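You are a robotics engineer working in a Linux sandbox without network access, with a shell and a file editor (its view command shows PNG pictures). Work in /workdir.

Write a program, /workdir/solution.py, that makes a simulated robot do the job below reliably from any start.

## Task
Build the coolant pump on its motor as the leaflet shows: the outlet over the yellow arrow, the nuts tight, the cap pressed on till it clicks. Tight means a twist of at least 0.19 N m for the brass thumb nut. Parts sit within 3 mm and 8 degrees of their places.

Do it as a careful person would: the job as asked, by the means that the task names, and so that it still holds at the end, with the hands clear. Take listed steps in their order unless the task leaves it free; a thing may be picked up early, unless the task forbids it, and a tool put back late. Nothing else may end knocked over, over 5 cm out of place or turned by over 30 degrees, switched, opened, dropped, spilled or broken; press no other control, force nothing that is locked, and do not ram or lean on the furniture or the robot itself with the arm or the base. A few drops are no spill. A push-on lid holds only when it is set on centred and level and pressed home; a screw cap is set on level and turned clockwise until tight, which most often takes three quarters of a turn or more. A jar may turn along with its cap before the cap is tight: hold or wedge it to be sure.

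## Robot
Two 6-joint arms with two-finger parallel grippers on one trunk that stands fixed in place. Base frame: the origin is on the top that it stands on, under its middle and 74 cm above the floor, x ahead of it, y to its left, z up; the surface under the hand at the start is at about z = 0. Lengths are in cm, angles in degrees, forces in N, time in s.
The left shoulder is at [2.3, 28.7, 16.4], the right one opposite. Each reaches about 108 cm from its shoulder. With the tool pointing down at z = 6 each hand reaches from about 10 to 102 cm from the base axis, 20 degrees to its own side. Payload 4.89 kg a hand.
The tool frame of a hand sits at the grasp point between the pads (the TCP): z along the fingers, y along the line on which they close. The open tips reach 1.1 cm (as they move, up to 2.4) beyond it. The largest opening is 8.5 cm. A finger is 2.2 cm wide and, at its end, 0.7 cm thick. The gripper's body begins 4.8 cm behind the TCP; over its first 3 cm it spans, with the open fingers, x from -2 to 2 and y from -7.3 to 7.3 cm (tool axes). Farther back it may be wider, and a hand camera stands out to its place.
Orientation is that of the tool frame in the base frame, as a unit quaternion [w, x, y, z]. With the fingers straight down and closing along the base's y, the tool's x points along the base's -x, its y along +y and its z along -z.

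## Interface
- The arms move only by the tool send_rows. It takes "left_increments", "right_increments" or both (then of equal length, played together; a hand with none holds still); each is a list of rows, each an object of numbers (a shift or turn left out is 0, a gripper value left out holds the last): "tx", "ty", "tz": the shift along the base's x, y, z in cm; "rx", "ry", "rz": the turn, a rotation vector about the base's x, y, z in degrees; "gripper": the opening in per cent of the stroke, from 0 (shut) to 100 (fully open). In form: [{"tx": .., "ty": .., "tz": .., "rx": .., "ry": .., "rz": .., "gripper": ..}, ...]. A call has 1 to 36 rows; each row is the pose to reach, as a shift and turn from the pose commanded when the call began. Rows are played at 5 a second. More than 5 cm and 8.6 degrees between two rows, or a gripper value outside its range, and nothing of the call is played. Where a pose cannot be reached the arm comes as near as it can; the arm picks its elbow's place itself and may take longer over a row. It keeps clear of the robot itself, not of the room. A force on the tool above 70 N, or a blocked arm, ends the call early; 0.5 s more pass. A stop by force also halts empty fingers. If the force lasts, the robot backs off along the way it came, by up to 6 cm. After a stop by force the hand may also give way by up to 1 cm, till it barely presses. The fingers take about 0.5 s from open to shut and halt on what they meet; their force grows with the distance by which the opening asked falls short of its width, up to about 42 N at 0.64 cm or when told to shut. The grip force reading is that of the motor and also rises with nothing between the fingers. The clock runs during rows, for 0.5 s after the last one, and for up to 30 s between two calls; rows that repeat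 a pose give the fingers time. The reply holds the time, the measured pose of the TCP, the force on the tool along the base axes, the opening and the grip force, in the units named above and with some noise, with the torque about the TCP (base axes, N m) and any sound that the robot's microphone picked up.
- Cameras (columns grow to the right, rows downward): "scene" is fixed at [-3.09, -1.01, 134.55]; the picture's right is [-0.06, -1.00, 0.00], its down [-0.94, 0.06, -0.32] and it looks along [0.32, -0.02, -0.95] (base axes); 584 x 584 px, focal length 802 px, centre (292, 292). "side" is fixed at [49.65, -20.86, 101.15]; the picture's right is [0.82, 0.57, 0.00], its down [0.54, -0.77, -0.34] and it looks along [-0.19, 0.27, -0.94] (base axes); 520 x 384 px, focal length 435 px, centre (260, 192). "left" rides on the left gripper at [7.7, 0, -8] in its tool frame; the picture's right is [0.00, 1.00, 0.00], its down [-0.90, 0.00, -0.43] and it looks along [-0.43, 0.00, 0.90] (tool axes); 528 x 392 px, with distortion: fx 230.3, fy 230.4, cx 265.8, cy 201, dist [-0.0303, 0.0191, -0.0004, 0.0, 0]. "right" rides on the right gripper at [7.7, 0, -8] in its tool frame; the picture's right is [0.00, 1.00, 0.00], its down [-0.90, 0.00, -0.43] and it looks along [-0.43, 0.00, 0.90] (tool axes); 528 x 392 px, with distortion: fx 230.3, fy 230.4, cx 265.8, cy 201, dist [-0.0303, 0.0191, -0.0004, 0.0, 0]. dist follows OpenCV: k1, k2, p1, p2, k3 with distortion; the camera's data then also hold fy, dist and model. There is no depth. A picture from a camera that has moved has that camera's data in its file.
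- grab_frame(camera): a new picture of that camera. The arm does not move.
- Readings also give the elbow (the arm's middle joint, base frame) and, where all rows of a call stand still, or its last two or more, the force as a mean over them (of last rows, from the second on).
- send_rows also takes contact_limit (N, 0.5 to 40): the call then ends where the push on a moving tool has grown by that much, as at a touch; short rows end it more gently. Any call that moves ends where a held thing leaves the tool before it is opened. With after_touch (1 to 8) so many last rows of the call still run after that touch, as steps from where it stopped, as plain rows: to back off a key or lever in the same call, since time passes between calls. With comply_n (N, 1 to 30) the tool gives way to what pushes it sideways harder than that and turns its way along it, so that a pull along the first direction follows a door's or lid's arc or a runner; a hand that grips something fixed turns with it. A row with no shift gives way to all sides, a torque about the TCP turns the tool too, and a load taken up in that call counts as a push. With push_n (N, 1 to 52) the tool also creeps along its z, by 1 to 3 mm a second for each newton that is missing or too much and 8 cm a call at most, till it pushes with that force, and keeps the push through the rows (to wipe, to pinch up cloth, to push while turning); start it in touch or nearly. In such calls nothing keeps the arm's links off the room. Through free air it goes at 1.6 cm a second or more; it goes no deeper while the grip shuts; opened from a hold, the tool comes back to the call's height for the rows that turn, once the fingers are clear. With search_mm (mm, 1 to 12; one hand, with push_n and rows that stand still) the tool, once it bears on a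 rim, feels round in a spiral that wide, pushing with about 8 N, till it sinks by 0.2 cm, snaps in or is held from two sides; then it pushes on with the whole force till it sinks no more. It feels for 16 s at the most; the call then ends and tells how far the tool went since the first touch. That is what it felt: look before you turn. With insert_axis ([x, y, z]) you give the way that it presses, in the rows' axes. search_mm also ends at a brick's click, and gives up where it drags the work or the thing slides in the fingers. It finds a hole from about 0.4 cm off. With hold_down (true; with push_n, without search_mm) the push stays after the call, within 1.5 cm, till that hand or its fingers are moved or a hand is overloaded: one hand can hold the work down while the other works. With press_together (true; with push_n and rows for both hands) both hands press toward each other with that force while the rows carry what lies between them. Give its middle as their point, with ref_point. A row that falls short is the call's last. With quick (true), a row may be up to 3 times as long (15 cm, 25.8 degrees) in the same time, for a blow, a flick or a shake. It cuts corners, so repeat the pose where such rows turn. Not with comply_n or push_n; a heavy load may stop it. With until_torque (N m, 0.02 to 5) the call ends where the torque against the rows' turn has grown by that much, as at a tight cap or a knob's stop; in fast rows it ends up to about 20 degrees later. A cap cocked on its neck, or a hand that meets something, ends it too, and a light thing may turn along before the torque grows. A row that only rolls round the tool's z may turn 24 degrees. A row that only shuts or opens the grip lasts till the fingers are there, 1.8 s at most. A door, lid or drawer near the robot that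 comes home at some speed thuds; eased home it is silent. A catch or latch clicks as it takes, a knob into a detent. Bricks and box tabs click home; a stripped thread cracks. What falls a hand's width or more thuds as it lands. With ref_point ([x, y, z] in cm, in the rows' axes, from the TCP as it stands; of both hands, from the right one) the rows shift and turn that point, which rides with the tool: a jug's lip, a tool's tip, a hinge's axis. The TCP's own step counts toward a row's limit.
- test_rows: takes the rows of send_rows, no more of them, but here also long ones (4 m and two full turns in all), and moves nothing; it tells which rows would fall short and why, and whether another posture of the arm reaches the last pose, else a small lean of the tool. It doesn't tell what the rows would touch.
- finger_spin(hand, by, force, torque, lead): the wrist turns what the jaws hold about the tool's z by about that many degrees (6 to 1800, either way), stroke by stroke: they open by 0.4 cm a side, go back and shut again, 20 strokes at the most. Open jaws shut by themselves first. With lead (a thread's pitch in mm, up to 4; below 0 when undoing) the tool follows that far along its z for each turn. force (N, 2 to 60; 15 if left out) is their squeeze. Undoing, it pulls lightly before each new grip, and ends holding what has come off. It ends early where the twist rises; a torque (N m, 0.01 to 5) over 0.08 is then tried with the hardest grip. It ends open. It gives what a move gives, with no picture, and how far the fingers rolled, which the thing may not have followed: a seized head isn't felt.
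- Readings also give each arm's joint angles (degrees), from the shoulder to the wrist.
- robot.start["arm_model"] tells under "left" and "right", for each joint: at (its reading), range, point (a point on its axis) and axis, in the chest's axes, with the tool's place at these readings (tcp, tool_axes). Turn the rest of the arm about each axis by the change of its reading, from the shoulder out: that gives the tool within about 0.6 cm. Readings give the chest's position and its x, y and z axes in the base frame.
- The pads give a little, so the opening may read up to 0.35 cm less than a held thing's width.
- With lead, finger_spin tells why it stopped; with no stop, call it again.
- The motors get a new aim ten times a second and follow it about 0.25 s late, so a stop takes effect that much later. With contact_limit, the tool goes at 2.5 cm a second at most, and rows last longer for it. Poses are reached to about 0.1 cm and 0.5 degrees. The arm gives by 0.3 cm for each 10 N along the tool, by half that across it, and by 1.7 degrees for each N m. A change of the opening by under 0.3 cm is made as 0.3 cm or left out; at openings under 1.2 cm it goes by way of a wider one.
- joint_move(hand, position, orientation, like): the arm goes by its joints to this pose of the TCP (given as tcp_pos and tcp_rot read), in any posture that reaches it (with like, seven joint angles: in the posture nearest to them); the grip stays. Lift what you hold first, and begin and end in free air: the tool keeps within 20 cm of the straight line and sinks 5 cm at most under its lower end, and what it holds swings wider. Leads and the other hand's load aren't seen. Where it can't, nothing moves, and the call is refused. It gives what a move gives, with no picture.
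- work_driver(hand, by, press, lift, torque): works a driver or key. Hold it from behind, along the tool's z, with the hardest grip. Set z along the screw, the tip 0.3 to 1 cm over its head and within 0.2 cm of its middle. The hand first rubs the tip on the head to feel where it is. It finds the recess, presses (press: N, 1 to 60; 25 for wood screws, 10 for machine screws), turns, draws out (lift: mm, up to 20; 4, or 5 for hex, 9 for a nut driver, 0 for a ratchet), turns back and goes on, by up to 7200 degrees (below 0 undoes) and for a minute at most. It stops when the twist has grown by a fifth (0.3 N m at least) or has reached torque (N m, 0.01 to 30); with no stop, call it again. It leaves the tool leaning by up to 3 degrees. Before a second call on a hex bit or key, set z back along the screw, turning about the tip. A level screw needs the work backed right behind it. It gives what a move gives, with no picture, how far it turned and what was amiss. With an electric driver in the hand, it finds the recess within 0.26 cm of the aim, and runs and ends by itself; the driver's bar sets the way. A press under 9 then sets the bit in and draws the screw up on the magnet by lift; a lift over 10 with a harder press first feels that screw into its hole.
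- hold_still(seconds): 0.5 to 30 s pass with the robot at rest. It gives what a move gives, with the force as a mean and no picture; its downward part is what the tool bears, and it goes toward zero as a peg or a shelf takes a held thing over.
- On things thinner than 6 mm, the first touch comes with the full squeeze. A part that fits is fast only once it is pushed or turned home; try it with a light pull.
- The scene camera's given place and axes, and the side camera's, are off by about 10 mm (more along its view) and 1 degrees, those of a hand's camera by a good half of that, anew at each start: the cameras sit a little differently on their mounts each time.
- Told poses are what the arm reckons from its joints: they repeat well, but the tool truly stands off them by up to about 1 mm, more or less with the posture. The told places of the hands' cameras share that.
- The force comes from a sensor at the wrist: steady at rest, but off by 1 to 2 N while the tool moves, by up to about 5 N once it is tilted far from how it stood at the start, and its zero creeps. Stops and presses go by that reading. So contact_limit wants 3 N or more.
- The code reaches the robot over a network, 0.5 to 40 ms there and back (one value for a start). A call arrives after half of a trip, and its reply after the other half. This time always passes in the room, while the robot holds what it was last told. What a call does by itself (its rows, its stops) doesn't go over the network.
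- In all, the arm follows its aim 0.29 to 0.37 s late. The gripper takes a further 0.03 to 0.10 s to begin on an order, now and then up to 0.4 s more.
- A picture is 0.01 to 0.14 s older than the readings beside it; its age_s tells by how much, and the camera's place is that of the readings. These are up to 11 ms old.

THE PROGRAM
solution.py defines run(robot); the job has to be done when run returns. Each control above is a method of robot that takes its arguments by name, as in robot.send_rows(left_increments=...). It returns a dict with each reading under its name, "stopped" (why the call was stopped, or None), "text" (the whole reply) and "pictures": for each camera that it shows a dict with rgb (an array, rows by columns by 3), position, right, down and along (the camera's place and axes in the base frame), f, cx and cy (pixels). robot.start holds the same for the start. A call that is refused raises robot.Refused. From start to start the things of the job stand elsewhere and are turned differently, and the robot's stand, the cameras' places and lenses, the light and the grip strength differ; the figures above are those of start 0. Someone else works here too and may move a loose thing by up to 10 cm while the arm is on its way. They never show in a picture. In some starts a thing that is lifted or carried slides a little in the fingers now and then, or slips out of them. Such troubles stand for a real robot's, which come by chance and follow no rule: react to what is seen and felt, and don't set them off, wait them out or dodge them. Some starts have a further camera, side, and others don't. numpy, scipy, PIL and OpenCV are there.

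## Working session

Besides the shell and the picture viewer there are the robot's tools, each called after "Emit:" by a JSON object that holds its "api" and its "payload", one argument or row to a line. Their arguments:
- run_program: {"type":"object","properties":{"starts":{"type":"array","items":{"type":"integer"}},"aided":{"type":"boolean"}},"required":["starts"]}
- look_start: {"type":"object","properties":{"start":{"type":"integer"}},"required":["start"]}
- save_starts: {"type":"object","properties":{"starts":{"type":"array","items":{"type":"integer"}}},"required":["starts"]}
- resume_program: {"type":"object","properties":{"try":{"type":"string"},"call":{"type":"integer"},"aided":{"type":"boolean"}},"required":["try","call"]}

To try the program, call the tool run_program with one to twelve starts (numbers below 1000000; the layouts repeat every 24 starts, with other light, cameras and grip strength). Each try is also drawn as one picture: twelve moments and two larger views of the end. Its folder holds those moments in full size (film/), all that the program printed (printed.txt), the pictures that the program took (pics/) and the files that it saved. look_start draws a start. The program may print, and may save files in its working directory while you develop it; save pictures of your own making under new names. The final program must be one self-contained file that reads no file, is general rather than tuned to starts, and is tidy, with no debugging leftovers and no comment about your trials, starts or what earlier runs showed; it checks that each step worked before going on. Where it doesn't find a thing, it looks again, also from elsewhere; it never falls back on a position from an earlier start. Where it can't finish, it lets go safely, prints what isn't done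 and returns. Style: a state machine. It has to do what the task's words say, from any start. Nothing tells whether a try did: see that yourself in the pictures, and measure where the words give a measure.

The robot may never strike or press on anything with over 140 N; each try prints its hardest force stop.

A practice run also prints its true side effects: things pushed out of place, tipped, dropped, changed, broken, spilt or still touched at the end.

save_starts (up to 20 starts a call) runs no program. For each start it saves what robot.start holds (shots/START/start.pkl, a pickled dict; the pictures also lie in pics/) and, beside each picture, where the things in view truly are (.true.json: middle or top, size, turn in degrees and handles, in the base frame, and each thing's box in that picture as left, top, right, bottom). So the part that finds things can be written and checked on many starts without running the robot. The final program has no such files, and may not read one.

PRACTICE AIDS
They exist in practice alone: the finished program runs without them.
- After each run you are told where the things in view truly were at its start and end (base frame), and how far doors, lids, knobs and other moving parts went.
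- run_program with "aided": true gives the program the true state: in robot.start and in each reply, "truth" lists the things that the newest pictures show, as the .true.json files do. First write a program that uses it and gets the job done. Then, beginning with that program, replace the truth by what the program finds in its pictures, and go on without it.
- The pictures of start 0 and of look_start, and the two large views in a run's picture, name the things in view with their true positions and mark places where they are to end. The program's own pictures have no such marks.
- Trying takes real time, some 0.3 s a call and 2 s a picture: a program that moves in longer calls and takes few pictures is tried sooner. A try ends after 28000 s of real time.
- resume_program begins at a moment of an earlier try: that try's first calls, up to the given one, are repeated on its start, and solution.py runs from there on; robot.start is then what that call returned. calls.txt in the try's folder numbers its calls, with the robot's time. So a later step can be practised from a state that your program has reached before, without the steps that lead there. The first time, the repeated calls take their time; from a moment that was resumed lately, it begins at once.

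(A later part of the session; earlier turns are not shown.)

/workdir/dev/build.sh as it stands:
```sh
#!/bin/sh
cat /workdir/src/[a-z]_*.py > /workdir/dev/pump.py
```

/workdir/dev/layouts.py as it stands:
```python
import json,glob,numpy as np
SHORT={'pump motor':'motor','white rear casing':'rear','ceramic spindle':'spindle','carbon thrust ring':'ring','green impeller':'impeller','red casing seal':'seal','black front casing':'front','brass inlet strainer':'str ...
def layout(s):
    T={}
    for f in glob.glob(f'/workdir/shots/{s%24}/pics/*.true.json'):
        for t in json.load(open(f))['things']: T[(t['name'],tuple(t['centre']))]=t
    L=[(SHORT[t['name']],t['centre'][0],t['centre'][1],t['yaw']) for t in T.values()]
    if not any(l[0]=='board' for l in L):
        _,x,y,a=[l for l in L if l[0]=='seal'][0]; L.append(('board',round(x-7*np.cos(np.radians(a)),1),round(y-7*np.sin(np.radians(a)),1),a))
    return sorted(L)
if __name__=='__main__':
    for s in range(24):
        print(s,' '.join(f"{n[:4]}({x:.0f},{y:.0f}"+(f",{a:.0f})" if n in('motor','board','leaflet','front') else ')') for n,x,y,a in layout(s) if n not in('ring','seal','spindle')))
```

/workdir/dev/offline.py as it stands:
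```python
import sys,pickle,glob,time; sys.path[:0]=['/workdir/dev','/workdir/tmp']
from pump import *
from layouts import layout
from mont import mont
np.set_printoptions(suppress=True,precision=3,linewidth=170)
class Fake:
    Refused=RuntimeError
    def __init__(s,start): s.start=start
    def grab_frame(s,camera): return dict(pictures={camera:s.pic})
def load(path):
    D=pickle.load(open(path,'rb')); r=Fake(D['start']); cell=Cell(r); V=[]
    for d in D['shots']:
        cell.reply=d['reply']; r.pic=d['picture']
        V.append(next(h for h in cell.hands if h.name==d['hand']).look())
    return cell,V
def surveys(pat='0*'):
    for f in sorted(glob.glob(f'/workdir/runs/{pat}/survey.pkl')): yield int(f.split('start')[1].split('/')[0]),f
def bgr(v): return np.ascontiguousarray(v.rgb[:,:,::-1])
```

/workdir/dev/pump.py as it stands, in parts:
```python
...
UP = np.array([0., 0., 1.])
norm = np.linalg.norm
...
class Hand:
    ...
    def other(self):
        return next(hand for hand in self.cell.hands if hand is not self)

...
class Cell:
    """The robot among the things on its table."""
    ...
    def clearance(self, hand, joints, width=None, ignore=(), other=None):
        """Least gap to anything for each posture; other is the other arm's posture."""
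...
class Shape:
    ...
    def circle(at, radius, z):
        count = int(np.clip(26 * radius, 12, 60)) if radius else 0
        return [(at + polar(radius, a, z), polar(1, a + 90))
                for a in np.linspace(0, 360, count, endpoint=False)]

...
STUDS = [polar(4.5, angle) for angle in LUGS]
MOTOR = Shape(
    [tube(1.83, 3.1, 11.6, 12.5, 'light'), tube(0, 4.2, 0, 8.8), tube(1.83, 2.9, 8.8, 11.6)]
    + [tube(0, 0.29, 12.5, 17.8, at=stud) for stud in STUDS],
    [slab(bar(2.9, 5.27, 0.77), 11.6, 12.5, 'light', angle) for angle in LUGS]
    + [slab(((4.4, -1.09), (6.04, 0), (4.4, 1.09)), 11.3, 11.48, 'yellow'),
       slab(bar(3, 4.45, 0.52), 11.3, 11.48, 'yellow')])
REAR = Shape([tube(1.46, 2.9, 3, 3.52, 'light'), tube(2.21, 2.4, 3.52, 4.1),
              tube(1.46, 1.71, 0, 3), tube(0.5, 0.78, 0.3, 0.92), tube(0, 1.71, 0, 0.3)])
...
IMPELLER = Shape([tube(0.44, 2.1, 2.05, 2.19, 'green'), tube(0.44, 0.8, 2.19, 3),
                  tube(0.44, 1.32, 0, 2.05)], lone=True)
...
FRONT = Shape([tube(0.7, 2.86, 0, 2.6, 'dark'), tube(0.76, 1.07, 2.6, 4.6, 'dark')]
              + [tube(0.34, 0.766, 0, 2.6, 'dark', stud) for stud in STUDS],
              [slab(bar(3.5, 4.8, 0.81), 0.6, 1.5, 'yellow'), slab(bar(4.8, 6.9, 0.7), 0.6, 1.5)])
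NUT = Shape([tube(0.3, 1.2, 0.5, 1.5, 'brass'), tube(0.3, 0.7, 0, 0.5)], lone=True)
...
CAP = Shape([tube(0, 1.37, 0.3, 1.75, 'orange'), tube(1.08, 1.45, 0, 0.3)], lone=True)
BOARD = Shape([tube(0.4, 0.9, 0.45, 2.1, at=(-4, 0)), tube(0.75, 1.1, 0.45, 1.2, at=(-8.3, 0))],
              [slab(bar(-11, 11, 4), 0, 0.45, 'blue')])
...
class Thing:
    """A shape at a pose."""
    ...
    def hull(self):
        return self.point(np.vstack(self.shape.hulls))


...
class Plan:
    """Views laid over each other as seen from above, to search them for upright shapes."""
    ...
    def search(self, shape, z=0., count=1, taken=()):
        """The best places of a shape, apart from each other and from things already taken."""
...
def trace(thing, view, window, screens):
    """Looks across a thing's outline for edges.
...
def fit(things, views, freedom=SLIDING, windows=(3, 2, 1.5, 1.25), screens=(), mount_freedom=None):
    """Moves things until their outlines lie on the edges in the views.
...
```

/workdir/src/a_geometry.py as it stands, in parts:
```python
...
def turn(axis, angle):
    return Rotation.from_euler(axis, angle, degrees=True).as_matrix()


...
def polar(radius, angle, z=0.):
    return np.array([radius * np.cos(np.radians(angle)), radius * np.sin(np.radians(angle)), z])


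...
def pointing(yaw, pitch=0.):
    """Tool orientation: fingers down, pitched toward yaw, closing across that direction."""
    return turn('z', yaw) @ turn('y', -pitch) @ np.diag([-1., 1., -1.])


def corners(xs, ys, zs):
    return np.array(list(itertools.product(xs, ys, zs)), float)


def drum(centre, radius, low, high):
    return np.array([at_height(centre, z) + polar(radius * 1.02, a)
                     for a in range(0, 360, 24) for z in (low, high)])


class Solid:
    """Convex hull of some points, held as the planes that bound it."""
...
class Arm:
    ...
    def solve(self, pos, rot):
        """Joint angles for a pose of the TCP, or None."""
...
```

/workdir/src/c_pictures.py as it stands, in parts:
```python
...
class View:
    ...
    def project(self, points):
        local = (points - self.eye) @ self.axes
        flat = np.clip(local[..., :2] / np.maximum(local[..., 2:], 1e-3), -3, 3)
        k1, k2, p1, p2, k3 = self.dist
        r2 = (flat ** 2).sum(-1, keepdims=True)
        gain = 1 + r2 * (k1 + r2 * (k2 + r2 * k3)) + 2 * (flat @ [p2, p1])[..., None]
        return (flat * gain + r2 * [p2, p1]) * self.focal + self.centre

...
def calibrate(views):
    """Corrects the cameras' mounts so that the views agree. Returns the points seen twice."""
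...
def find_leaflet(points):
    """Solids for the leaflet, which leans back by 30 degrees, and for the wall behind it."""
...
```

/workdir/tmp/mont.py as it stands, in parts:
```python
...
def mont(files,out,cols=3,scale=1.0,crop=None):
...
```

View /workdir/start0/pics/000_scene.png

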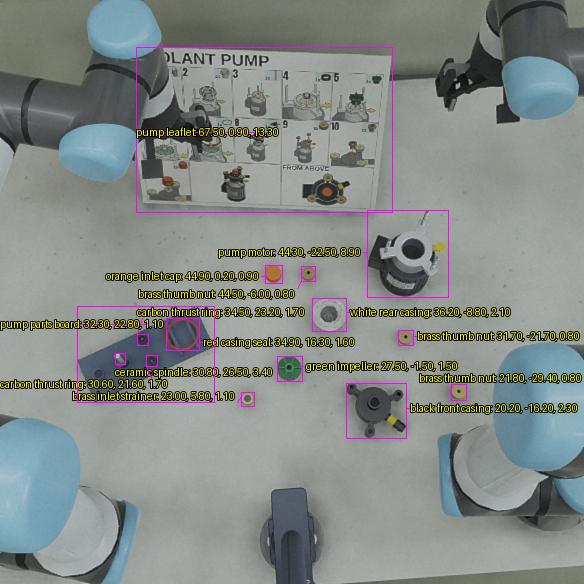

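```bash
cd /workdir; python3 dev/layouts.py; cat tmp/mont.py; cat shots/0/pics/*scene.true.json | head -c 1800
```

```text
0 boar(32,23,-68) cap(45,0) fron(20,-16,-163) impe(28,-2) leaf(68,1,-97) moto(44,-22,-116) nut(22,-29) nut(32,-22) nut(44,-6) rear(36,-9) stra(23,6)
1 boar(41,34,-87) cap(40,2) fron(23,-18,113) impe(20,46) leaf(70,7,-94) moto(24,12,-93) nut(24,1) nut(32,20) nut(41,-21) rear(22,32) stra(51,22)
2 boar(33,26,-91) cap(20,-24) fron(38,-14,79) impe(23,29) leaf(62,6,-87) moto(19,9,-19) nut(14,-16) nut(32,4) nut(46,-30) rear(23,40) stra(46,24)
3 boar(36,39,-87) cap(34,-22) fron(10,-13,-166) impe(28,44) leaf(63,5,-93) moto(29,16,78) nut(29,5) nut(47,-14) nut(49,4) rear(8,28) stra(41,19)
4 boar(18,11,-29) cap(59,-35) fron(14,-29,56) impe(-5,11) leaf(55,2,-42) moto(34,-22,14) nut(9,-10) nut(45,-13) nut(50,-43) rear(22,-9) stra(30,-2)
5 boar(34,15,-82) cap(43,-24) fron(17,-17,91) impe(44,38) leaf(63,-3,-92) moto(19,-0,49) nut(29,-39) nut(35,-5) nut(42,1) rear(43,-13) stra(53,25)
6 boar(22,26,-90) cap(27,-24) fron(15,-23,18) impe(51,23) leaf(62,-6,-88) moto(21,-8,85) nut(30,-37) nut(34,-12) nut(35,-4) rear(39,45) stra(7,5)
7 boar(10,8,-50) cap(34,-7) fron(14,-29,114) impe(10,26) leaf(55,1,-47) moto(20,-10,170) nut(29,-2) nut(34,-20) nut(56,-23) rear(7,-14) stra(29,17)
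8 boar(11,3,-45) cap(55,-39) fron(32,-35,-54) impe(8,19) leaf(48,-3,-55) moto(23,-15,177) nut(18,-25) nut(39,-22) nut(49,-53) rear(-4,-17) stra(8,-7)
9 boar(35,39,-90) cap(30,0) fron(18,-2,-71) impe(24,52) leaf(62,20,-91) moto(34,20,-179) nut(18,-14) nut(45,13) nut(48,8) rear(14,22) stra(43,43)
10 boar(35,39,-90) cap(31,-10) fron(19,-2,-177) impe(25,13) leaf(61,27,-85) moto(24,26,88) nut(28,-2) nut(29,6) nut(45,1) rear(13,17) stra(41,24)
11 boar(43,16,-75) cap(22,-18) fron(44,-36,-105) impe(23,8) leaf(62,9,-87) moto(44,-20,-79) nut(29,-27) nut(31,-7) nut(44,-6) rear(28,26) stra(30,1)
12 boar(15,10,-44) cap(36,-0) fron(28,-41,16) impe(17,-25) leaf(51,7,-43) moto(30,-10,-31) nut(44,-42) nut(44,-17) nut(50,-19) rear(12,-15) stra(31,4)
13 boar(30,32,-91) cap(37,-28) fron(23,-14,29) impe(18,32) leaf(62,-2,-91) moto(22,12,-32) nut(36,0) nut(38,6) nut(46,8) rear(44,29) stra(35,17)
14 boar(27,12,-102) cap(27,-44) fron(18,-32,148) impe(28,-20) leaf(63,-25,-80) moto(7,-15,146) nut(35,-15) nut(36,-36) nut(36,-3) rear(43,-30) stra(40,23)
15 boar(37,13,-81) cap(35,-22) fron(41,-9,33) impe(21,29) leaf(63,-11,-86) moto(17,4,85) nut(30,-5) nut(45,-23) nut(48,10) rear(18,-8) stra(55,33)
16 boar(16,6,-44) cap(51,-21) fron(35,-24,-120) impe(14,-6) leaf(52,3,-45) moto(26,-9,39) nut(36,-36) nut(38,-7) nut(65,-21) rear(9,-12) stra(27,9)
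17 boar(13,6,-36) cap(46,-16) fron(39,-28,7) impe(21,21) leaf(51,10,-34) moto(30,-16,133) nut(27,-6) nut(32,-44) nut(56,-30) rear(-6,-8) stra(34,-3)
18 boar(9,6,-44) cap(36,-35) fron(8,-20,139) impe(-3,-10) leaf(49,1,-47) moto(27,-8,-132) nut(32,-19) nut(48,-30) nut(53,-37) rear(19,14) stra(12,-12)
19 boar(37,19,-82) cap(49,-17) fron(26,-26,69) impe(9,12) leaf(64,-12,-89) moto(22,2,62) nut(41,-16) nut(46,-44) nut(50,-23) rear(52,25) stra(45,-8)
20 boar(46,31,-133) cap(9,-4) fron(8,17,38) impe(46,49) leaf(53,0,-142) moto(30,15,-135) nut(14,10) nut(21,-7) nut(26,-1) rear(39,39) stra(39,10)
21 boar(42,20,-90) cap(28,-5) fron(15,2,90) impe(18,24) leaf(68,0,-96) moto(20,-32,-131) nut(33,6) nut(34,-9) nut(36,-27) rear(42,-10) stra(27,28)
22 boar(38,16,-93) cap(42,-34) fron(26,-20,172) impe(28,38) leaf(65,-1,-106) moto(27,-4,11) nut(29,-32) nut(41,-5) nut(47,-5) rear(40,33) stra(29,12)
23 boar(10,5,-44) cap(40,-36) fron(31,-29,44) impe(20,8) leaf(49,5,-38) moto(11,-15,80) nut(25,-11) nut(37,-18) nut(43,-28) rear(-7,-9) stra(28,-15)
import sys, cv2, numpy as np
def mont(files,out,cols=3,scale=1.0,crop=None):
    ims=[]
    for f in files:
        im=cv2.imread(f) if isinstance(f,str) else f
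        if crop: im=im[crop[1]:crop[3],crop[0]:crop[2]]
        im=cv2.resize(im,None,fx=scale,fy=scale,interpolation=cv2.INTER_CUBIC)
        if isinstance(f,str): cv2.putText(im,f.split('/')[-1],(3,12),0,0.45,(0,0,255),1)
        ims.append(im)
    h=max(i.shape[0] for i in ims); w=max(i.shape[1] for i in ims)
    ims=[cv2.copyMakeBorder(i,0,h-i.shape[0],0,w-i.shape[1],0) for i in ims]
    while len(ims)%cols: ims.append(np.zeros_like(ims[0]))
    cv2.imwrite(out,np.vstack([np.hstack(ims[i:i+cols]) for i in range(0,len(ims),cols)]))
if __name__=='__main__':
    mont(sys.argv[4:],sys.argv[1],int(sys.argv[2]),float(sys.argv[3]))
{"time_s": 0.0, "things": [{"name": "pump motor", "centre": [44.3, -22.5, 8.9], "size": [11.6, 9.6, 17.8], "yaw": -116.0, "tilt": 0, "foot_top_z": [0.0, 17.8], "box": [367, 210, 448, 297]}, {"name": "white rear casing", "centre": [36.2, -8.8, 2.1], "size": [5.8, 5.8, 4.1], "yaw": -138.0, "tilt": 0, "foot_top_z": [0.0, 4.1], "box": [312, 298, 346, 331]}, {"name": "ceramic spindle", "centre": [30.8, 26.5, 3.4], "size": [0.8, 0.8, 5.6], "yaw": -68.0, "tilt": 0, "foot_top_z": [0.6, 6.2], "box": [115, 353, 125, 364]}, {"name": "carbon thrust ring", "centre": [30.6, 21.6, 1.7], "size": [1.8, 1.8, 0.5], "yaw": -68.0, "tilt": 0, "foot_top_z": [1.4, 1.9], "box": [146, 355, 157, 366]}, {"name": "carbon thrust ring", "centre": [34.5, 23.2, 1.7], "size": [1.8, 1.8, 0.5], "yaw": -68.0, "tilt": 0, "foot_top_z": [1.4, 1.9], "box": [137, 334, 148, 345]}, {"name": "green impeller", "centre": [27.5, -1.5, 1.5], "size": [4.2, 4.2, 3.0], "yaw": 87.0, "tilt": 0, "foot_top_z": [0.0, 3.0], "box": [277, 356, 302, 381]}, {"name": "red casing seal", "centre": [34.9, 16.3, 1.6], "size": [5.7, 5.7, 0.4], "yaw": -68.0, "tilt": 0, "foot_top_z": [1.4, 1.8], "box": [166, 318, 199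, 350]}, {"name": "black front casing", "centre": [20.2, -16.2, 2.3], "size": [10.6, 8.4, 4.6], "yaw": -163.0, "tilt": 0, "foot_top_z": [0.0, 4.6], "box": [346, 383, 406, 438]}, {"name": "brass inlet strainer", "centre": [23.0, 5.8, 1.1], "size": [2.2, 2.2, 2.1], "yaw": -51.0, "tilt": 0, "foot_top_z": [0.0, 2.1], "box": [241, 392, 254, 406]}, {"name": "brass thumb nut", "centre": [44.5, -6.0, 0.8], "size": [2.5, 2.4, 1.5], "yaw": -74.0, "tilt": 0, "foot_top_z": [0.0, 1.5], "box": [301, 266, 315, 281]}, {"name": "brass thumb nut", "centre": [31.7, -21.7, 0.8], "size": [2.5, 2.4, 1.5], "yaw": 28.0, "tilt": 0, "foot_top_z": [0.0,
```

```bash
cd /workdir; sh dev/build.sh; cat >> dev/offline.py <<'EOF'
def truth(s,n):
    o=[]
    for m,x,y,a in layout(s):
        if m==n:
            p=np.array([x,y,0.])
            if n=='motor': p=p-turn('z',a)@[-.65,.55,0]; a+=30
            if n=='front': p=p-turn('z',a)@[1.1,.55,0]; a+=30
            o.append((p,a))
    return o
def overlay(v,things,screens=(),S=4,box=None):
    im=cv2.resize(bgr(v),None,fx=S,fy=S,interpolation=cv2.INTER_CUBIC); allp=[]
    for th in things:
        p,sl,off,st=trace(th,v,1.5,[o for o in screens if o is not th])
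        px=v.project(p); allp.append(px)
        for q,o,s_ in zip(px,off,st):
            cv2.circle(im,tuple(np.int32((q+0.5)*S-0.5+0.5)),1,(0,255,0) if s_>.5 and abs(o)<.6 else (0,0,255),-1)
    if box is None:
        P=np.vstack(allp)
        if not len(P): return im[:10,:10]
        box=np.r_[np.maximum(P.min(0)-12,0),P.max(0)+12]
    x0,y0,x1,y1=np.int32(np.array(box)*S)
    return im[y0:y1,x0:x1]
EOF
cat > tmp/a.py <<'EOF'
exec(open('/workdir/dev/offline.py').read())
import os
for s,f in surveys(sys.argv[1]):
    cache=f'/workdir/tmp/found_{s}.pkl'
    cell,V=load(f)
    if os.path.exists(cache):
        errs,F=pickle.load(open(cache,'rb'))
        for h,(e,t) in zip(cell.hands,errs): h.mount.error,h.mount.tint=e,t
    else:
        P=calibrate(V); sheet,wall=find_leaflet(P)
        plan=Plan(V,(-14,-62),(74,62),0.25,[sheet.points]); taken=[]; F=[]
        for n,sh,c in(('motor',MOTOR,1),('board',BOARD,1),('front',FRONT,1),('impeller',IMPELLER,1),('cap',CAP,1),('rear',REAR,1),('nut',NUT,4)):
            R=plan.search(sh,0,c,taken)
            for sc,th in R: F.append((n,sc,th.pos,th.rot)); taken.append(th)
            if n=='motor': plan=Plan(V,(-14,-62),(74,62),0.25,[sheet.points,R[0][1].hull()])
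        pickle.dump(([(h.mount.error,h.mount.tint) for h in cell.hands],F),open(cache,'wb'))
    SH=dict(motor=MOTOR,board=BOARD,front=FRONT,impeller=IMPELLER,cap=CAP,rear=REAR,nut=NUT)
    T=[Thing(SH[n],p.copy(),r.copy()) for n,sc,p,r in F]
    def rep():
        o=[]
        for (n,sc,_,_),th in zip(F,T):
            tr=truth(s,n)+(truth(s,'strainer') if n=='nut' else [])
            p,a=min(tr,key=lambda t:norm(t[0]-th.pos)); d=th.pos-p
            o.append(f'{n[:3]}({d[0]:.2f},{d[1]:.2f})')
        return ' '.join(o)
    print(s,'before',rep(),[h.mount.error.round(2) for h in cell.hands])
    t=time.time(); q=fit(T,V,screens=T[:1],mount_freedom=np.array([.3,.3,.5,.3,.3,.3]))
    print('   after',rep(),[h.mount.error.round(2) for h in cell.hands],np.round(q,2),f'{time.time()-t:.1f}s')
EOF
(python3 tmp/a.py '023_start1*' > tmp/o1.txt &  python3 tmp/a.py '023_start[03489]' > tmp/o2.txt; wait); cat tmp/o1.txt tmp/o2.txt
```

```text
14 before mot(0.38,0.03) boa(-0.15,0.10) fro(0.08,1.17) imp(-0.05,0.10) cap(-0.05,1.00) rea(-0.15,0.40) nut(-0.10,0.05) nut(0.00,-0.05) nut(-0.05,0.00) nut(-0.15,0.50) [array([ 0.57, -0.34, -0.32,  0.2 ,  0.41,  0.03]), array([ 0.34, -0.33,  0.14,  0.14, -0.66,  0.13])]
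   after mot(-0.01,-0.11) boa(0.01,0.04) fro(-0.13,0.70) imp(-0.01,-0.05) cap(-0.02,0.01) rea(-0.00,-0.01) nut(-0.04,-0.02) nut(0.09,0.11) nut(-0.05,-0.03) nut(-0.00,-0.05) [array([ 0.58, -0.4 , -1.  ,  0.18,  0.44,  0.08]), array([ 0.32, -0.33, -0.49,  0.16, -0.65,  0.07])] [0.57 0.6  0.73 0.84 0.85 0.53 0.81 0.45 0.71 0.82] 2.2s
16 before mot(0.05,0.02) boa(0.00,0.25) fro(-0.77,-0.03) imp(0.00,0.05) cap(0.00,0.25) rea(0.10,-0.05) nut(0.10,0.10) nut(0.05,0.20) nut(-0.30,0.15) nut(0.10,0.05) [array([-0.33, -0.47, -0.06,  0.09, -0.39, -0.04]), array([ 0.07,  0.37,  0.51, -0.33, -0.46,  0.16])]
   after mot(-0.04,0.05) boa(0.13,0.11) fro(-0.66,-0.05) imp(0.04,0.10) cap(0.10,0.09) rea(0.05,0.13) nut(0.06,0.04) nut(-0.01,0.25) nut(0.03,0.02) nut(0.01,0.10) [array([-0.23, -0.47, -0.16, -0.04, -0.41, -0.03]), array([ 0.11,  0.39,  0.33, -0.36, -0.49,  0.17])] [0.56 0.53 0.62 0.68 0.88 0.47 0.68 0.31 0.78 0.79] 1.9s
17 before mot(-0.06,0.30) boa(0.20,0.00) fro(0.17,-0.02) imp(0.10,-0.15) cap(-0.30,0.50) rea(0.45,0.20) nut(-0.10,1.15) nut(0.10,0.10) nut(0.15,0.05) nut(-0.70,0.65) [array([ 0.44,  0.01,  0.76,  0.06, -0.06, -0.04]), array([ 0.25,  0.35, -0.5 , -0.61, -0.03, -0.04])]
   after mot(-0.03,-0.03) boa(0.04,0.09) fro(0.52,-0.49) imp(-0.04,0.06) cap(0.01,0.03) rea(-0.02,0.09) nut(-0.05,0.54) nut(-0.05,0.06) nut(0.11,0.07) nut(0.03,-0.04) [array([ 0.42,  0.03, -0.08,  0.09, -0.09,  0.02]), array([ 0.24,  0.3 , -1.34, -0.62,  0.01, -0.  ])] [0.61 0.61 0.68 0.84 0.91 0.47 0.53 0.74 0.38 0.71] 1.9s
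18 before mot(-0.01,-0.03) boa(-0.35,0.20) fro(-0.04,0.66) imp(-0.40,0.10) cap(0.00,0.25) rea(-0.20,0.15) nut(-0.20,-0.05) nut(-0.25,0.15) nut(-0.15,0.00) nut(-0.10,0.05) [array([ 0.01,  0.02,  0.05,  0.24, -0.67, -0.58]), array([-0.37, -0.04, -0.06, -0.  , -0.25, -0.55])]
   after mot(-0.03,0.03) boa(-0.24,0.07) fro(-0.09,0.73) imp(-0.20,0.10) cap(-0.08,0.10) rea(-0.08,0.11) nut(-0.12,-0.02) nut(-0.26,0.06) nut(-0.16,0.06) nut(-0.18,0.07) [array([-0.05, -0.02, -0.01,  0.36, -0.66, -0.6 ]), array([-0.35, -0.11, -0.  , -0.01, -0.13, -0.67])] [0.59 0.55 0.7  0.81 0.81 0.58 0.7  0.44 0.77 0.78] 2.4s
0 before mot(-0.02,-0.16) boa(-0.30,0.20) fro(-0.59,0.35) imp(0.00,0.00) cap(0.10,-0.20) rea(0.05,-0.45) nut(0.00,0.00) nut(0.05,-0.30) nut(-0.05,-0.35) nut(-0.25,-0.05) [array([0.31, 0.22, 0.08, 0.47, 0.15, 0.55]), array([ 0.36,  0.71, -0.05, -0.14, -0.75,  0.41])]
   after mot(-0.02,-0.02) boa(0.02,-0.01) fro(-0.70,0.37) imp(-0.01,-0.01) cap(0.03,-0.12) rea(-0.08,-0.11) nut(-0.04,-0.07) nut(-0.02,-0.07) nut(-0.14,-0.12) nut(-0.38,-0.14) [array([0.34, 0.18, 0.3 , 0.43, 0.13, 0.6 ]), array([ 0.3 ,  0.69,  0.11, -0.09, -0.73,  0.42])] [0.51 0.51 0.69 0.81 0.85 0.53 0.69 0.71 0.77 0.27] 2.2s
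3 before mot(-0.02,-0.12) boa(-0.05,0.15) fro(-0.43,0.75) imp(0.15,-0.45) cap(-0.15,0.45) rea(0.10,0.20) nut(-0.15,0.10) nut(-0.20,0.05) nut(0.10,0.10) nut(-0.25,0.25) [array([-0.45, -0.12,  1.37,  0.37, -0.37,  0.16]), array([-0.12, -0.24, -0.22, -0.18,  0.1 ,  0.23])]
   after mot(-0.05,0.04) boa(0.05,0.07) fro(-0.69,0.56) imp(0.08,0.16) cap(-0.12,0.09) rea(-0.04,0.23) nut(-0.10,0.08) nut(-0.04,0.00) nut(0.11,0.19) nut(-0.09,0.04) [array([-0.49, -0.15,  0.91,  0.42, -0.38,  0.21]), array([-0.2 , -0.44, -0.62, -0.08,  0.28,  0.35])] [0.56 0.54 0.64 0.76 0.84 0.44 0.71 0.73 0.38 0.73] 2.1s
4 before mot(-0.16,-0.22) boa(-0.35,0.20) fro(0.61,-0.23) imp(-0.40,0.20) cap(0.05,-0.10) rea(0.00,-0.30) nut(0.20,-0.25) nut(-0.40,0.00) nut(0.20,-0.55) nut(0.00,0.20) [array([-0.33, -0.41,  0.14,  0.6 , -0.16,  0.02]), array([ 0.02, -0.56, -0.18,  0.06, -0.3 , -0.33])]
   after mot(-0.14,0.06) boa(0.01,0.02) fro(0.68,0.13) imp(0.05,0.02) cap(-0.07,-0.01) rea(-0.05,-0.04) nut(-0.04,0.01) nut(-0.06,0.05) nut(-0.04,-0.06) nut(-0.01,0.36) [array([-0.33, -0.36,  0.84,  0.62, -0.22,  0.04]), array([-0.01, -0.65,  0.44,  0.11, -0.22, -0.36])] [0.6  0.6  0.65 0.81 0.87 0.61 0.78 0.81 0.77 0.3 ] 1.9s
8 before mot(-0.08,-0.13) boa(-0.15,0.20) fro(-0.16,-0.72) imp(-0.15,0.00) cap(-0.20,0.45) rea(-0.35,-0.10) nut(-0.15,-0.15) nut(0.00,0.00) nut(-0.15,0.15) nut(-0.20,1.60) [array([-0.26, -0.4 , -0.17,  0.21, -0.03,  0.02]), array([ 0.42,  0.1 ,  0.16,  0.61, -0.13, -0.31])]
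   after mot(0.05,-0.04) boa(-0.08,0.06) fro(-0.16,-0.83) imp(-0.01,0.01) cap(0.02,-0.04) rea(-0.14,-0.06) nut(-0.08,-0.09) nut(0.05,-0.06) nut(-0.12,0.08) nut(-0.25,1.33) [array([-0.18, -0.43, -0.2 ,  0.13, -0.01,  0.1 ]), array([ 0.34,  0.02,  0.13,  0.68, -0.05, -0.25])] [0.6  0.49 0.66 0.78 0.82 0.43 0.67 0.67 0.4  0.44] 3.1s
9 before mot(0.16,-0.09) boa(0.00,0.50) fro(-0.27,-0.56) imp(0.05,-0.10) cap(0.25,0.00) rea(0.00,0.15) nut(0.05,0.00) nut(0.10,0.15) nut(0.10,0.10) nut(0.15,0.40) [array([-0.61,  0.87,  0.13,  0.18,  0.79,  0.13]), array([ 1.35,  0.53, -1.03,  0.25,  0.23, -0.2 ])]
   after mot(0.15,0.00) boa(0.12,0.17) fro(-0.33,-0.61) imp(0.08,0.08) cap(0.10,0.07) rea(0.06,0.06) nut(0.10,0.09) nut(0.07,0.12) nut(0.03,0.09) nut(0.13,0.35) [array([-0.63,  0.9 ,  0.04,  0.21,  0.75,  0.15]), array([ 1.36,  0.39, -1.09,  0.25,  0.37, -0.2 ])] [0.6  0.63 0.74 0.81 0.8  0.52 0.73 0.75 0.78 0.49] 1.8s
```

```bash
cd /workdir; cat > tmp/b.py <<'EOF'
exec(open('/workdir/dev/offline.py').read())
def setup(s):
    st=pickle.load(open(f'/workdir/shots/{s}/start.pkl','rb')); cell=Cell(Fake(st))
    _,x,y,a=[l for l in layout(s) if l[0]=='leaflet'][0]
    yaw=a+90; foot=np.array([x,y,0])@polar(1,yaw)-7.7; c=np.array([x,y,0])@polar(1,yaw+90); ends=(c-20.5,c+20.5); fr=turn('z',yaw).T; back=foot+19.5
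    cell.solids['leaflet']=[Solid(np.vstack([corners((foot-.7,back),ends,(0,)),corners((foot+14.6,foot+16.2),ends,(27,))])@fr),Solid(corners((back+1,back+40),(-120,120),(0,150))@fr)]
    M,A=truth(s,'motor')[0]; cell.solids['pump']=[Solid(drum(M,6.6,0,18))]
    return cell,M,A
def room(cell,h,pos,rot,w,ignore=(),other=None):
    j=h.arm.solve(pos,rot)
    return -9 if j is None else cell.clearance(h,j[None],w,ignore,h.other.PARKED if other is None else other)[0]
if __name__=='__main__':
  for s in range(24):
    cell,M,A=setup(s); o=f'{s:2d} M({M[0]:.0f},{M[1]:.0f})'
    for h in cell.hands:
        r=[min(room(cell,h,M+z*UP,pointing(A+k*60),5,('pump',)) for z in(15,26)) for k in range(6)]
        spins=[]
        for st in STUDS:
            j=h.arm.solve(M+turn('z',A)@st+19.2*UP,pointing(0)); j=j if j is not None else h.arm.solve(M+turn('z',A)@st+19.2*UP,pointing(180))
            if j is not None: spins+=[np.r_[j[:5],k] for k in range(-165,166,30)]
        spins=np.array(spins)
        rs=cell.clearance(h,spins,3.2,('pump',),h.PARKED).min() if len(spins)==36 else -9
        best=[]
        if rs>-1:
          for az in(0,60,180,300):
            b=(-9,)
            for p in(50,57,65,72):
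              for flip in(0,180):
                R=pointing(A+az+180,p)@turn('z',flip); P=M+polar(4.2,A+az,13.3)-2.4*R[:,2]
                js=[h.other.arm.solve(P-d*R[:,2],R) for d in(0,5)]
                if any(j is None for j in js): continue
                c=min(cell.clearance(h.other,np.array(js),3.5,('pump',),h.PARKED).min(),cell.clearance(h,spins,3.2,('pump',),js[0]).min())
                b=max(b,(round(c,1),p,flip))
            best.append('/'.join(map(str,b)))
        o+=f' | {h.name[0]} put {sum(x>1 for x in r)}:{max(r):.1f} spin {rs:.1f} hold '+' '.join(best)
    print(o)
EOF
python3 tmp/b.py
```

```text
 0 M(44,-23) | l put 6:6.8 spin 6.5 hold 1.1/72/0 -2.5/50/0 -6.8/50/180 -9 | r put 6:8.7 spin 9.2 hold -9 -9 1.4/72/0 -3.3/50/180
 1 M(23,12) | l put 6:10.2 spin 8.7 hold 1.1/72/0 1.6/72/0 -6.2/72/180 1.4/72/0 | r put 5:9.7 spin 8.2 hold -6.3/50/180 -2.0/72/180 -9 -6.6/72/180
 2 M(19,8) | l put 5:8.1 spin 6.1 hold 0.9/65/0 -4.3/57/180 -2.7/65/180 1.6/72/0 | r put 5:9.2 spin 6.1 hold 0.9/65/0 -0.9/65/0 -4.0/50/180 -2.8/65/180
 3 M(30,16) | l put 6:10.2 spin 10.2 hold -9 -3.1/65/180 1.4/72/0 -9 | r put 5:10.2 spin 10.2 hold -9 -9 -6.8/50/180 0.3/65/0
 4 M(35,-22) | l put 6:6.9 spin 6.6 hold -7.6/65/180 -7.0/50/180 -9 -2.7/65/180 | r put 6:7.7 spin 10.2 hold -0.9/50/0 1.5/72/0 -4.3/57/180 -9
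 5 M(19,-0) | l put 6:9.0 spin 7.5 hold -6.7/65/180 -3.7/65/180 -9 -1.8/72/180 | r put 6:9.0 spin 7.6 hold 0.2/57/0 -2.6/50/0 -7.2/50/180 1.5/72/0
 6 M(22,-7) | l put 5:8.5 spin 7.6 hold -7.3/72/180 -1.7/72/180 1.4/72/0 -4.0/65/180 | r put 5:7.8 spin 8.1 hold -1.3/50/0 -3.0/72/180 -4.6/57/180 1.4/72/0
 7 M(20,-9) | l put 6:7.7 spin 7.8 hold -1.3/50/0 -9 -2.8/65/180 -3.7/72/180 | r put 6:7.7 spin 7.6 hold -3.9/57/180 -6.1/50/180 -0.9/57/0 -0.8/57/0
 8 M(23,-14) | l put 6:7.7 spin 9.0 hold -9 -9 -3.2/50/180 -4.5/57/180 | r put 5:7.7 spin 9.4 hold -4.3/50/180 -9 -2.7/50/0 -3.8/57/0
 9 M(33,20) | l put 6:10.2 spin 9.6 hold 0.4/57/0 1.5/72/0 -9 -3.7/50/180 | r put 6:8.6 spin 6.9 hold -2.1/72/180 -7.6/65/180 -0.9/57/0 -9
10 M(25,27) | l put 5:7.8 spin 5.0 hold -9 -7.3/50/0 1.4/72/0 -9 | r put 5:6.7 spin 4.2 hold -9 -9 -6.2/50/180 -6.1/57/180
11 M(44,-21) | l put 5:6.4 spin 6.5 hold 0.9/65/0 -3.1/50/180 -3.3/72/180 1.5/72/0 | r put 5:7.8 spin 7.8 hold -9 -9 1.5/72/0 -9
12 M(31,-11) | l put 5:7.7 spin 10.2 hold -0.2/72/180 -8.1/65/180 1.5/72/0 1.4/72/0 | r put 6:7.7 spin 10.2 hold 0.4/57/0 -2.6/50/0 -2.4/50/0 -9
13 M(22,11) | l put 6:10.2 spin 9.0 hold 1.1/72/0 -4.1/50/180 -4.1/72/180 1.4/72/0 | r put 5:8.8 spin 7.8 hold -0.2/72/180 1.6/72/0 1.5/72/0 -6.3/50/180
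14 M(7,-14) | l put 5:3.1 spin 0.6 hold -3.0/57/0 -9 -2.7/50/0 -7.8/57/180 | r put 5:7.1 spin 0.6 hold -5.1/50/180 -8.2/50/180 0.6/72/0 -3.7/57/0
15 M(17,5) | l put 6:7.9 spin 4.4 hold -6.8/57/180 -5.1/50/180 1.4/72/0 -1.8/72/180 | r put 5:7.9 spin 4.2 hold -9 -2.2/72/180 -4.6/72/180 1.5/72/0
16 M(26,-9) | l put 5:7.7 spin 9.6 hold -7.6/65/180 -4.4/65/180 -9 -2.4/65/180 | r put 6:7.7 spin 8.1 hold -0.8/57/0 1.0/72/0 -6.5/72/180 -2.4/50/0
17 M(30,-16) | l put 6:4.9 spin 4.9 hold -1.4/72/180 -9 -0.9/57/0 -7.6/72/180 | r put 6:6.9 spin 8.1 hold -2.5/50/0 -3.9/65/180 -0.9/57/0 1.4/72/0
18 M(26,-8) | l put 5:7.7 spin 8.2 hold -9 1.4/72/0 -6.8/72/180 1.4/72/0 | r put 6:7.7 spin 9.4 hold -6.2/57/180 -2.8/65/180 -0.8/57/0 -3.8/50/180
19 M(23,3) | l put 6:7.8 spin 7.6 hold -7.7/65/180 -4.6/57/180 -2.4/50/0 -2.8/65/180 | r put 6:8.5 spin 8.0 hold -9 1.5/72/0 -6.6/72/180 1.4/72/0
20 M(29,15) | l put 6:7.7 spin 10.2 hold 0.6/65/0 -6.4/50/180 -9 -2.9/50/0 | r put 6:2.3 spin 2.3 hold -7.7/65/180 -5.3/50/180 1.4/72/0 -0.6/65/0
21 M(20,-33) | l put 6:3.5 spin 1.2 hold -8.3/50/180 -7.7/50/180 -7.6/72/180 -9 | r put 0:-9.0 spin -9.0 hold 
22 M(27,-5) | l put 6:7.6 spin 7.8 hold -2.6/57/180 -7.5/72/180 -9 0.4/65/0 | r put 5:8.0 spin 7.7 hold 1.1/72/0 -2.4/50/0 -4.3/65/180 -1.1/72/180
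23 M(12,-15) | l put 5:4.0 spin 2.9 hold -8.0/72/180 -4.4/57/180 -9 -2.5/65/180 | r put 5:6.1 spin 3.8 hold -0.1/57/0 -5.1/57/180 -5.2/50/180 0.4/65/0
```

```bash
cd /workdir; cat > tmp/c.py <<'EOF'
exec(open('/workdir/tmp/b.py').read().split("if __name__")[0])
for s in range(24):
    cell,M,A=setup(s); o=f'{s:2d} M({M[0]:.0f},{M[1]:.0f})'
    for h in cell.hands:
        spins=[]
        for st in STUDS:
            j=h.arm.solve(M+turn('z',A)@st+19.2*UP,pointing(0)); j=j if j is not None else h.arm.solve(M+turn('z',A)@st+19.2*UP,pointing(180))
            if j is not None: spins+=[np.r_[j[:5],k] for k in range(-165,166,15)]
        spins=np.array(spins); best=[]
        if len(spins)==69:
          for az in(0,60,180,300):
            b=(-9,)
            for p in(30,40,50,62,75):
              for flip in(0,180):
                R=pointing(A+az+180,p)@turn('z',flip); P=M+polar(4.4,A+az,13.3)-2.4*R[:,2]
                js=[h.other.arm.solve(P-d*R[:,2],R) for d in(0,5)]
                if any(j is None for j in js): continue
                c=cell.clearance(h.other,np.array(js),3.5,('pump',),h.PARKED).min()
                w=cell.clearance(h,spins,3.2,('pump',),js[0]).reshape(3,-1)
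                w=np.lib.stride_tricks.sliding_window_view(w,4,1).min(-1).max(-1)
                b=max(b,(round(min(c,w.min()),1),p,flip))
            best.append('/'.join(map(str,b)))
        o+=f' | {h.name[0]} hold '+' '.join(best)
    print(o)
EOF
python3 tmp/c.py
```

```text
 0 M(44,-23) | l hold 1.9/75/180 -0.2/50/0 -6.7/50/180 -3.3/30/0 | r hold -9 -9 2.1/75/0 -2.0/50/0
 1 M(23,12) | l hold 1.9/75/180 1.8/75/180 -6.3/62/180 1.5/62/0 | r hold -6.3/50/180 -1.3/62/180 -9 -6.8/62/180
 2 M(19,8) | l hold 1.9/75/180 -4.5/62/180 -3.0/75/180 2.1/75/0 | r hold 2.0/75/180 -0.2/50/0 -3.0/75/180 -1.4/62/180
 3 M(30,16) | l hold -6.8/40/180 -0.4/50/0 2.1/75/0 -6.6/30/180 | r hold -2.0/30/0 -3.3/30/0 -6.8/50/180 1.8/75/180
 4 M(35,-22) | l hold -7.3/40/180 -7.0/30/180 -9 -1.3/62/180 | r hold -0.3/40/0 2.1/75/0 -3.8/62/180 -3.3/30/0
 5 M(19,-0) | l hold -6.6/62/180 -2.1/75/180 -3.3/30/0 -0.2/50/0 | r hold 1.0/50/0 -0.2/50/0 -7.1/40/180 1.8/75/180
 6 M(22,-7) | l hold -7.2/30/180 -1.7/75/180 2.1/75/0 -3.6/62/180 | r hold 1.1/50/0 -2.3/75/180 -3.6/62/180 2.1/75/0
 7 M(20,-9) | l hold 1.2/50/0 -9 -1.4/62/180 -2.2/75/180 | r hold 0.1/75/180 -6.2/50/180 -0.2/50/0 -0.2/50/0
 8 M(23,-14) | l hold -2.1/30/0 -3.3/30/0 -2.3/62/180 -3.8/40/0 | r hold -4.1/50/180 -7.3/40/180 -2.0/40/0 -2.1/40/0
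 9 M(33,20) | l hold 1.1/50/0 2.1/75/0 -4.9/30/180 -2.8/50/180 | r hold -0.1/62/180 -7.3/40/180 -0.2/50/0 -9
10 M(25,27) | l hold -9 -4.4/30/180 2.1/75/0 -9 | r hold -9 -9 -6.3/50/180 -2.0/40/0
11 M(44,-21) | l hold 2.0/75/180 -2.5/50/180 0.3/75/180 2.1/75/0 | r hold -9 -2.1/40/0 2.1/75/0 -9
12 M(31,-11) | l hold 0.9/62/180 -7.7/30/180 2.1/75/0 2.1/75/0 | r hold 1.2/50/0 -2.0/40/0 -2.0/40/0 -5.7/40/180
13 M(22,11) | l hold 1.9/75/180 -4.0/50/180 -3.3/30/0 2.1/75/0 | r hold 1.2/50/0 1.8/75/180 2.1/75/0 -6.3/50/180
14 M(7,-14) | l hold -0.2/75/180 -9 -0.2/50/0 -7.8/30/180 | r hold -3.5/40/180 -7.1/30/180 2.1/75/0 -3.3/30/0
15 M(17,5) | l hold -7.3/62/180 -3.7/30/0 2.1/75/0 -1.3/62/180 | r hold -2.0/30/0 -0.2/50/0 -4.2/62/180 2.1/75/0
16 M(26,-9) | l hold -7.3/40/180 -4.2/75/180 -3.3/30/0 -1.4/62/180 | r hold 0.3/50/0 1.5/62/0 -5.9/75/180 -0.8/50/0
17 M(30,-16) | l hold 0.1/50/0 -9 -0.2/50/0 -7.6/40/180 | r hold -0.3/40/0 -2.3/62/0 -0.2/50/0 2.1/75/0
18 M(26,-8) | l hold -0.3/40/0 1.8/75/180 -7.0/75/180 1.5/62/0 | r hold -6.7/50/180 -1.4/62/180 -0.2/50/0 -1.0/75/180
19 M(23,3) | l hold -7.2/30/180 -1.6/75/180 -0.2/50/0 -1.4/62/180 | r hold -0.3/40/0 1.5/62/0 -6.5/75/180 2.1/75/0
20 M(29,15) | l hold 1.1/50/0 -3.3/30/0 -7.5/30/180 -2.1/40/0 | r hold -7.0/30/180 -5.2/50/180 2.1/75/0 -0.2/50/0
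21 M(20,-33) | l hold -8.6/50/180 -5.2/40/180 -7.9/62/180 -9 | r hold 
22 M(27,-5) | l hold -1.8/62/180 -7.6/75/180 -2.0/40/0 1.5/62/0 | r hold 2.0/75/180 -0.2/50/0 -2.4/62/0 -0.2/50/0
23 M(12,-15) | l hold -7.6/62/180 -1.2/75/180 -9 -2.5/62/180 | r hold 0.5/50/0 -5.3/62/180 -7.2/30/180 0.7/62/0
```

```bash
cd /workdir; ls runs/020_start0/pics | tail -20; ls runs/021_start0/pics | tail; tail -5 runs/020_start0/calls.txt
```

```text
307_left.json
307_left.png
309_left.json
309_left.png
311_left.json
311_left.png
313_left.json
313_left.png
315_left.json
315_left.png
317_left.json
317_left.png
319_left.json
319_left.png
322_left.json
322_left.png
324_left.json
324_left.png
326_left.json
326_left.png
000_left.json
000_left.png
000_right.json
000_right.png
000_scene.json
000_scene.png
000_side.json
000_side.png
278 381.9 s send_rows
279 381.9 s grab_frame
280 384.8 s send_rows
281 384.9 s grab_frame
282 385.7 s send_rows
```

```bash
cd /workdir; cat > tmp/c.py <<'EOF'
exec(open('/workdir/tmp/b.py').read().split("if __name__")[0])
for s in range(int(sys.argv[1]),24,2):
    cell,M,A=setup(s); o=f'{s:2d} M({M[0]:.0f},{M[1]:.0f})'
    for h in cell.hands:
        spins=[]
        for st in STUDS:
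            j=h.arm.solve(M+turn('z',A)@st+19.2*UP,pointing(0)); j=j if j is not None else h.arm.solve(M+turn('z',A)@st+19.2*UP,pointing(180))
            if j is not None: spins+=[np.r_[j[:5],k] for k in range(-165,166,15)]
        spins=np.array(spins); best=[(-9,)]*3
        if len(spins)==69:
          for az in range(0,360,20):
            for p in(30,42,55):
              for flip in(0,180):
                R=pointing(A+az+180,p)@turn('z',flip); P=M+17.0*UP-2.0*R[:,2]
                js=[h.other.arm.solve(P-d*R[:,2],R) for d in(0,5)]
                if any(j is None for j in js): continue
                c=cell.clearance(h.other,np.array(js),3.5,('pump',),h.PARKED).min()
                if c<0: continue
                w=cell.clearance(h,spins,3.2,('pump',),js[0]).reshape(3,-1)
                w=np.lib.stride_tricks.sliding_window_view(w,4,1).min(-1).max(-1)
                best=[max(b,(round(min(c,x),1),az,p,flip)) for b,x in zip(best,w)]
        o+=f' | {h.name[0]} '+' '.join('/'.join(map(str,b)) for b in best)
    print(o)
EOF
(python3 tmp/c.py 0 > tmp/o1.txt & python3 tmp/c.py 1 > tmp/o2.txt; wait); cat tmp/o1.txt tmp/o2.txt | sort -n; python3 - <<'EOF'
import sys; sys.path.insert(0,'/workdir/tmp')
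from mont import mont
import glob
f=sorted(glob.glob('/workdir/runs/020_start0/pics/*left.png'))
mont([f[-1],f[-4],f[-9],f[-14]],'/workdir/tmp/o.png',2,1.2)
EOF
```

```text
 0 M(44,-23) | l 2.3/260/55/0 2.3/340/55/0 0.3/80/55/180 | r 2.3/220/55/0 -1.4/300/55/180 2.3/140/55/0
 1 M(23,12) | l 2.0/220/55/0 2.3/340/55/0 1.4/80/55/0 | r 2.1/240/55/0 0.2/40/55/180 2.3/140/55/0
 2 M(19,8) | l 2.3/260/55/0 2.3/340/55/0 -1.2/220/55/0 | r -0.8/160/55/0 2.3/340/55/0 1.3/160/55/0
 3 M(30,16) | l 2.3/260/55/0 -0.2/60/55/0 2.3/140/55/0 | r 1.4/280/55/0 2.3/340/55/0 2.3/100/55/0
 4 M(35,-22) | l 2.3/260/55/0 0.3/320/55/180 2.2/120/55/0 | r -0.6/320/55/0 2.3/340/55/0 2.3/100/55/0
 5 M(19,-0) | l 2.3/260/55/0 0.1/300/55/0 2.3/140/55/0 | r 2.3/260/55/0 2.3/340/55/0 0.4/80/55/0
 6 M(22,-7) | l 2.3/220/55/0 -0.7/80/55/0 1.3/160/55/0 | r 2.3/260/55/0 2.3/340/55/0 -1.0/20/55/0
 7 M(20,-9) | l -0.4/180/55/180 2.3/340/55/0 2.3/140/55/0 | r 2.3/260/55/0 0.2/300/55/0 2.3/140/55/0
 8 M(23,-14) | l -0.9/160/55/180 2.3/340/55/0 2.3/140/55/0 | r 2.3/260/55/0 -0.7/280/55/0 2.3/140/55/0
 9 M(33,20) | l -1.0/140/55/0 2.3/20/55/0 2.3/140/55/0 | r 2.3/240/55/0 2.3/340/55/0 0.5/140/55/180
10 M(25,27) | l 2.3/220/55/0 -0.7/80/55/0 2.3/140/55/0 | r 0.7/240/55/180 0.0/300/55/0 1.1/100/55/0
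11 M(44,-21) | l 1.8/220/55/0 2.3/340/55/0 -0.5/180/55/180 | r 2.3/220/55/0 -0.6/80/55/0 2.3/140/55/0
12 M(31,-11) | l 2.3/260/55/0 2.3/340/55/0 1.4/160/55/0 | r 0.3/200/55/0 2.3/340/55/0 2.3/140/55/0
13 M(22,11) | l 2.3/260/55/0 2.3/340/55/0 -0.6/160/55/180 | r -0.0/180/55/0 2.3/20/55/0 1.2/80/55/0
14 M(7,-14) | l 0.0/180/55/0 2.3/20/55/0 1.2/160/55/0 | r 2.3/260/55/0 -1.1/260/55/0 1.4/160/55/0
15 M(17,5) | l 2.3/260/55/0 -0.9/100/55/0 2.3/140/55/0 | r 2.3/260/55/0 1.3/320/55/0 0.1/60/55/0
16 M(26,-9) | l 2.3/260/55/0 -0.3/300/55/180 2.0/120/55/0 | r 1.4/280/55/0 2.3/20/55/0 1.3/80/55/0
17 M(30,-16) | l 0.5/220/55/180 2.3/20/55/0 2.3/140/55/0 | r 2.3/220/55/0 2.3/340/55/0 0.2/180/55/0
18 M(26,-8) | l 0.4/280/55/0 2.3/20/55/0 2.3/100/55/0 | r 2.3/220/55/0 -0.8/80/55/0 1.3/80/55/0
19 M(23,3) | l 2.3/260/55/0 -0.4/300/55/180 2.3/140/55/0 | r 2.3/260/55/0 2.3/340/55/0 0.1/100/42/0
20 M(29,15) | l 1.0/260/55/0 2.3/340/55/0 2.3/100/55/0 | r 1.5/200/55/0 0.2/300/55/0 2.3/140/55/0
21 M(20,-33) | l 1.7/240/55/0 -1.0/80/55/180 -1.6/100/55/180 | r -9 -9 -9
22 M(27,-5) | l 2.3/260/55/0 1.4/320/55/0 1.2/160/55/0 | r 0.2/300/55/0 2.3/340/55/0 2.3/100/55/0
23 M(12,-15) | l 2.3/220/55/0 -0.9/80/55/0 1.4/80/55/0 | r 2.3/260/55/0 2.3/340/55/0 -0.3/80/55/180
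```

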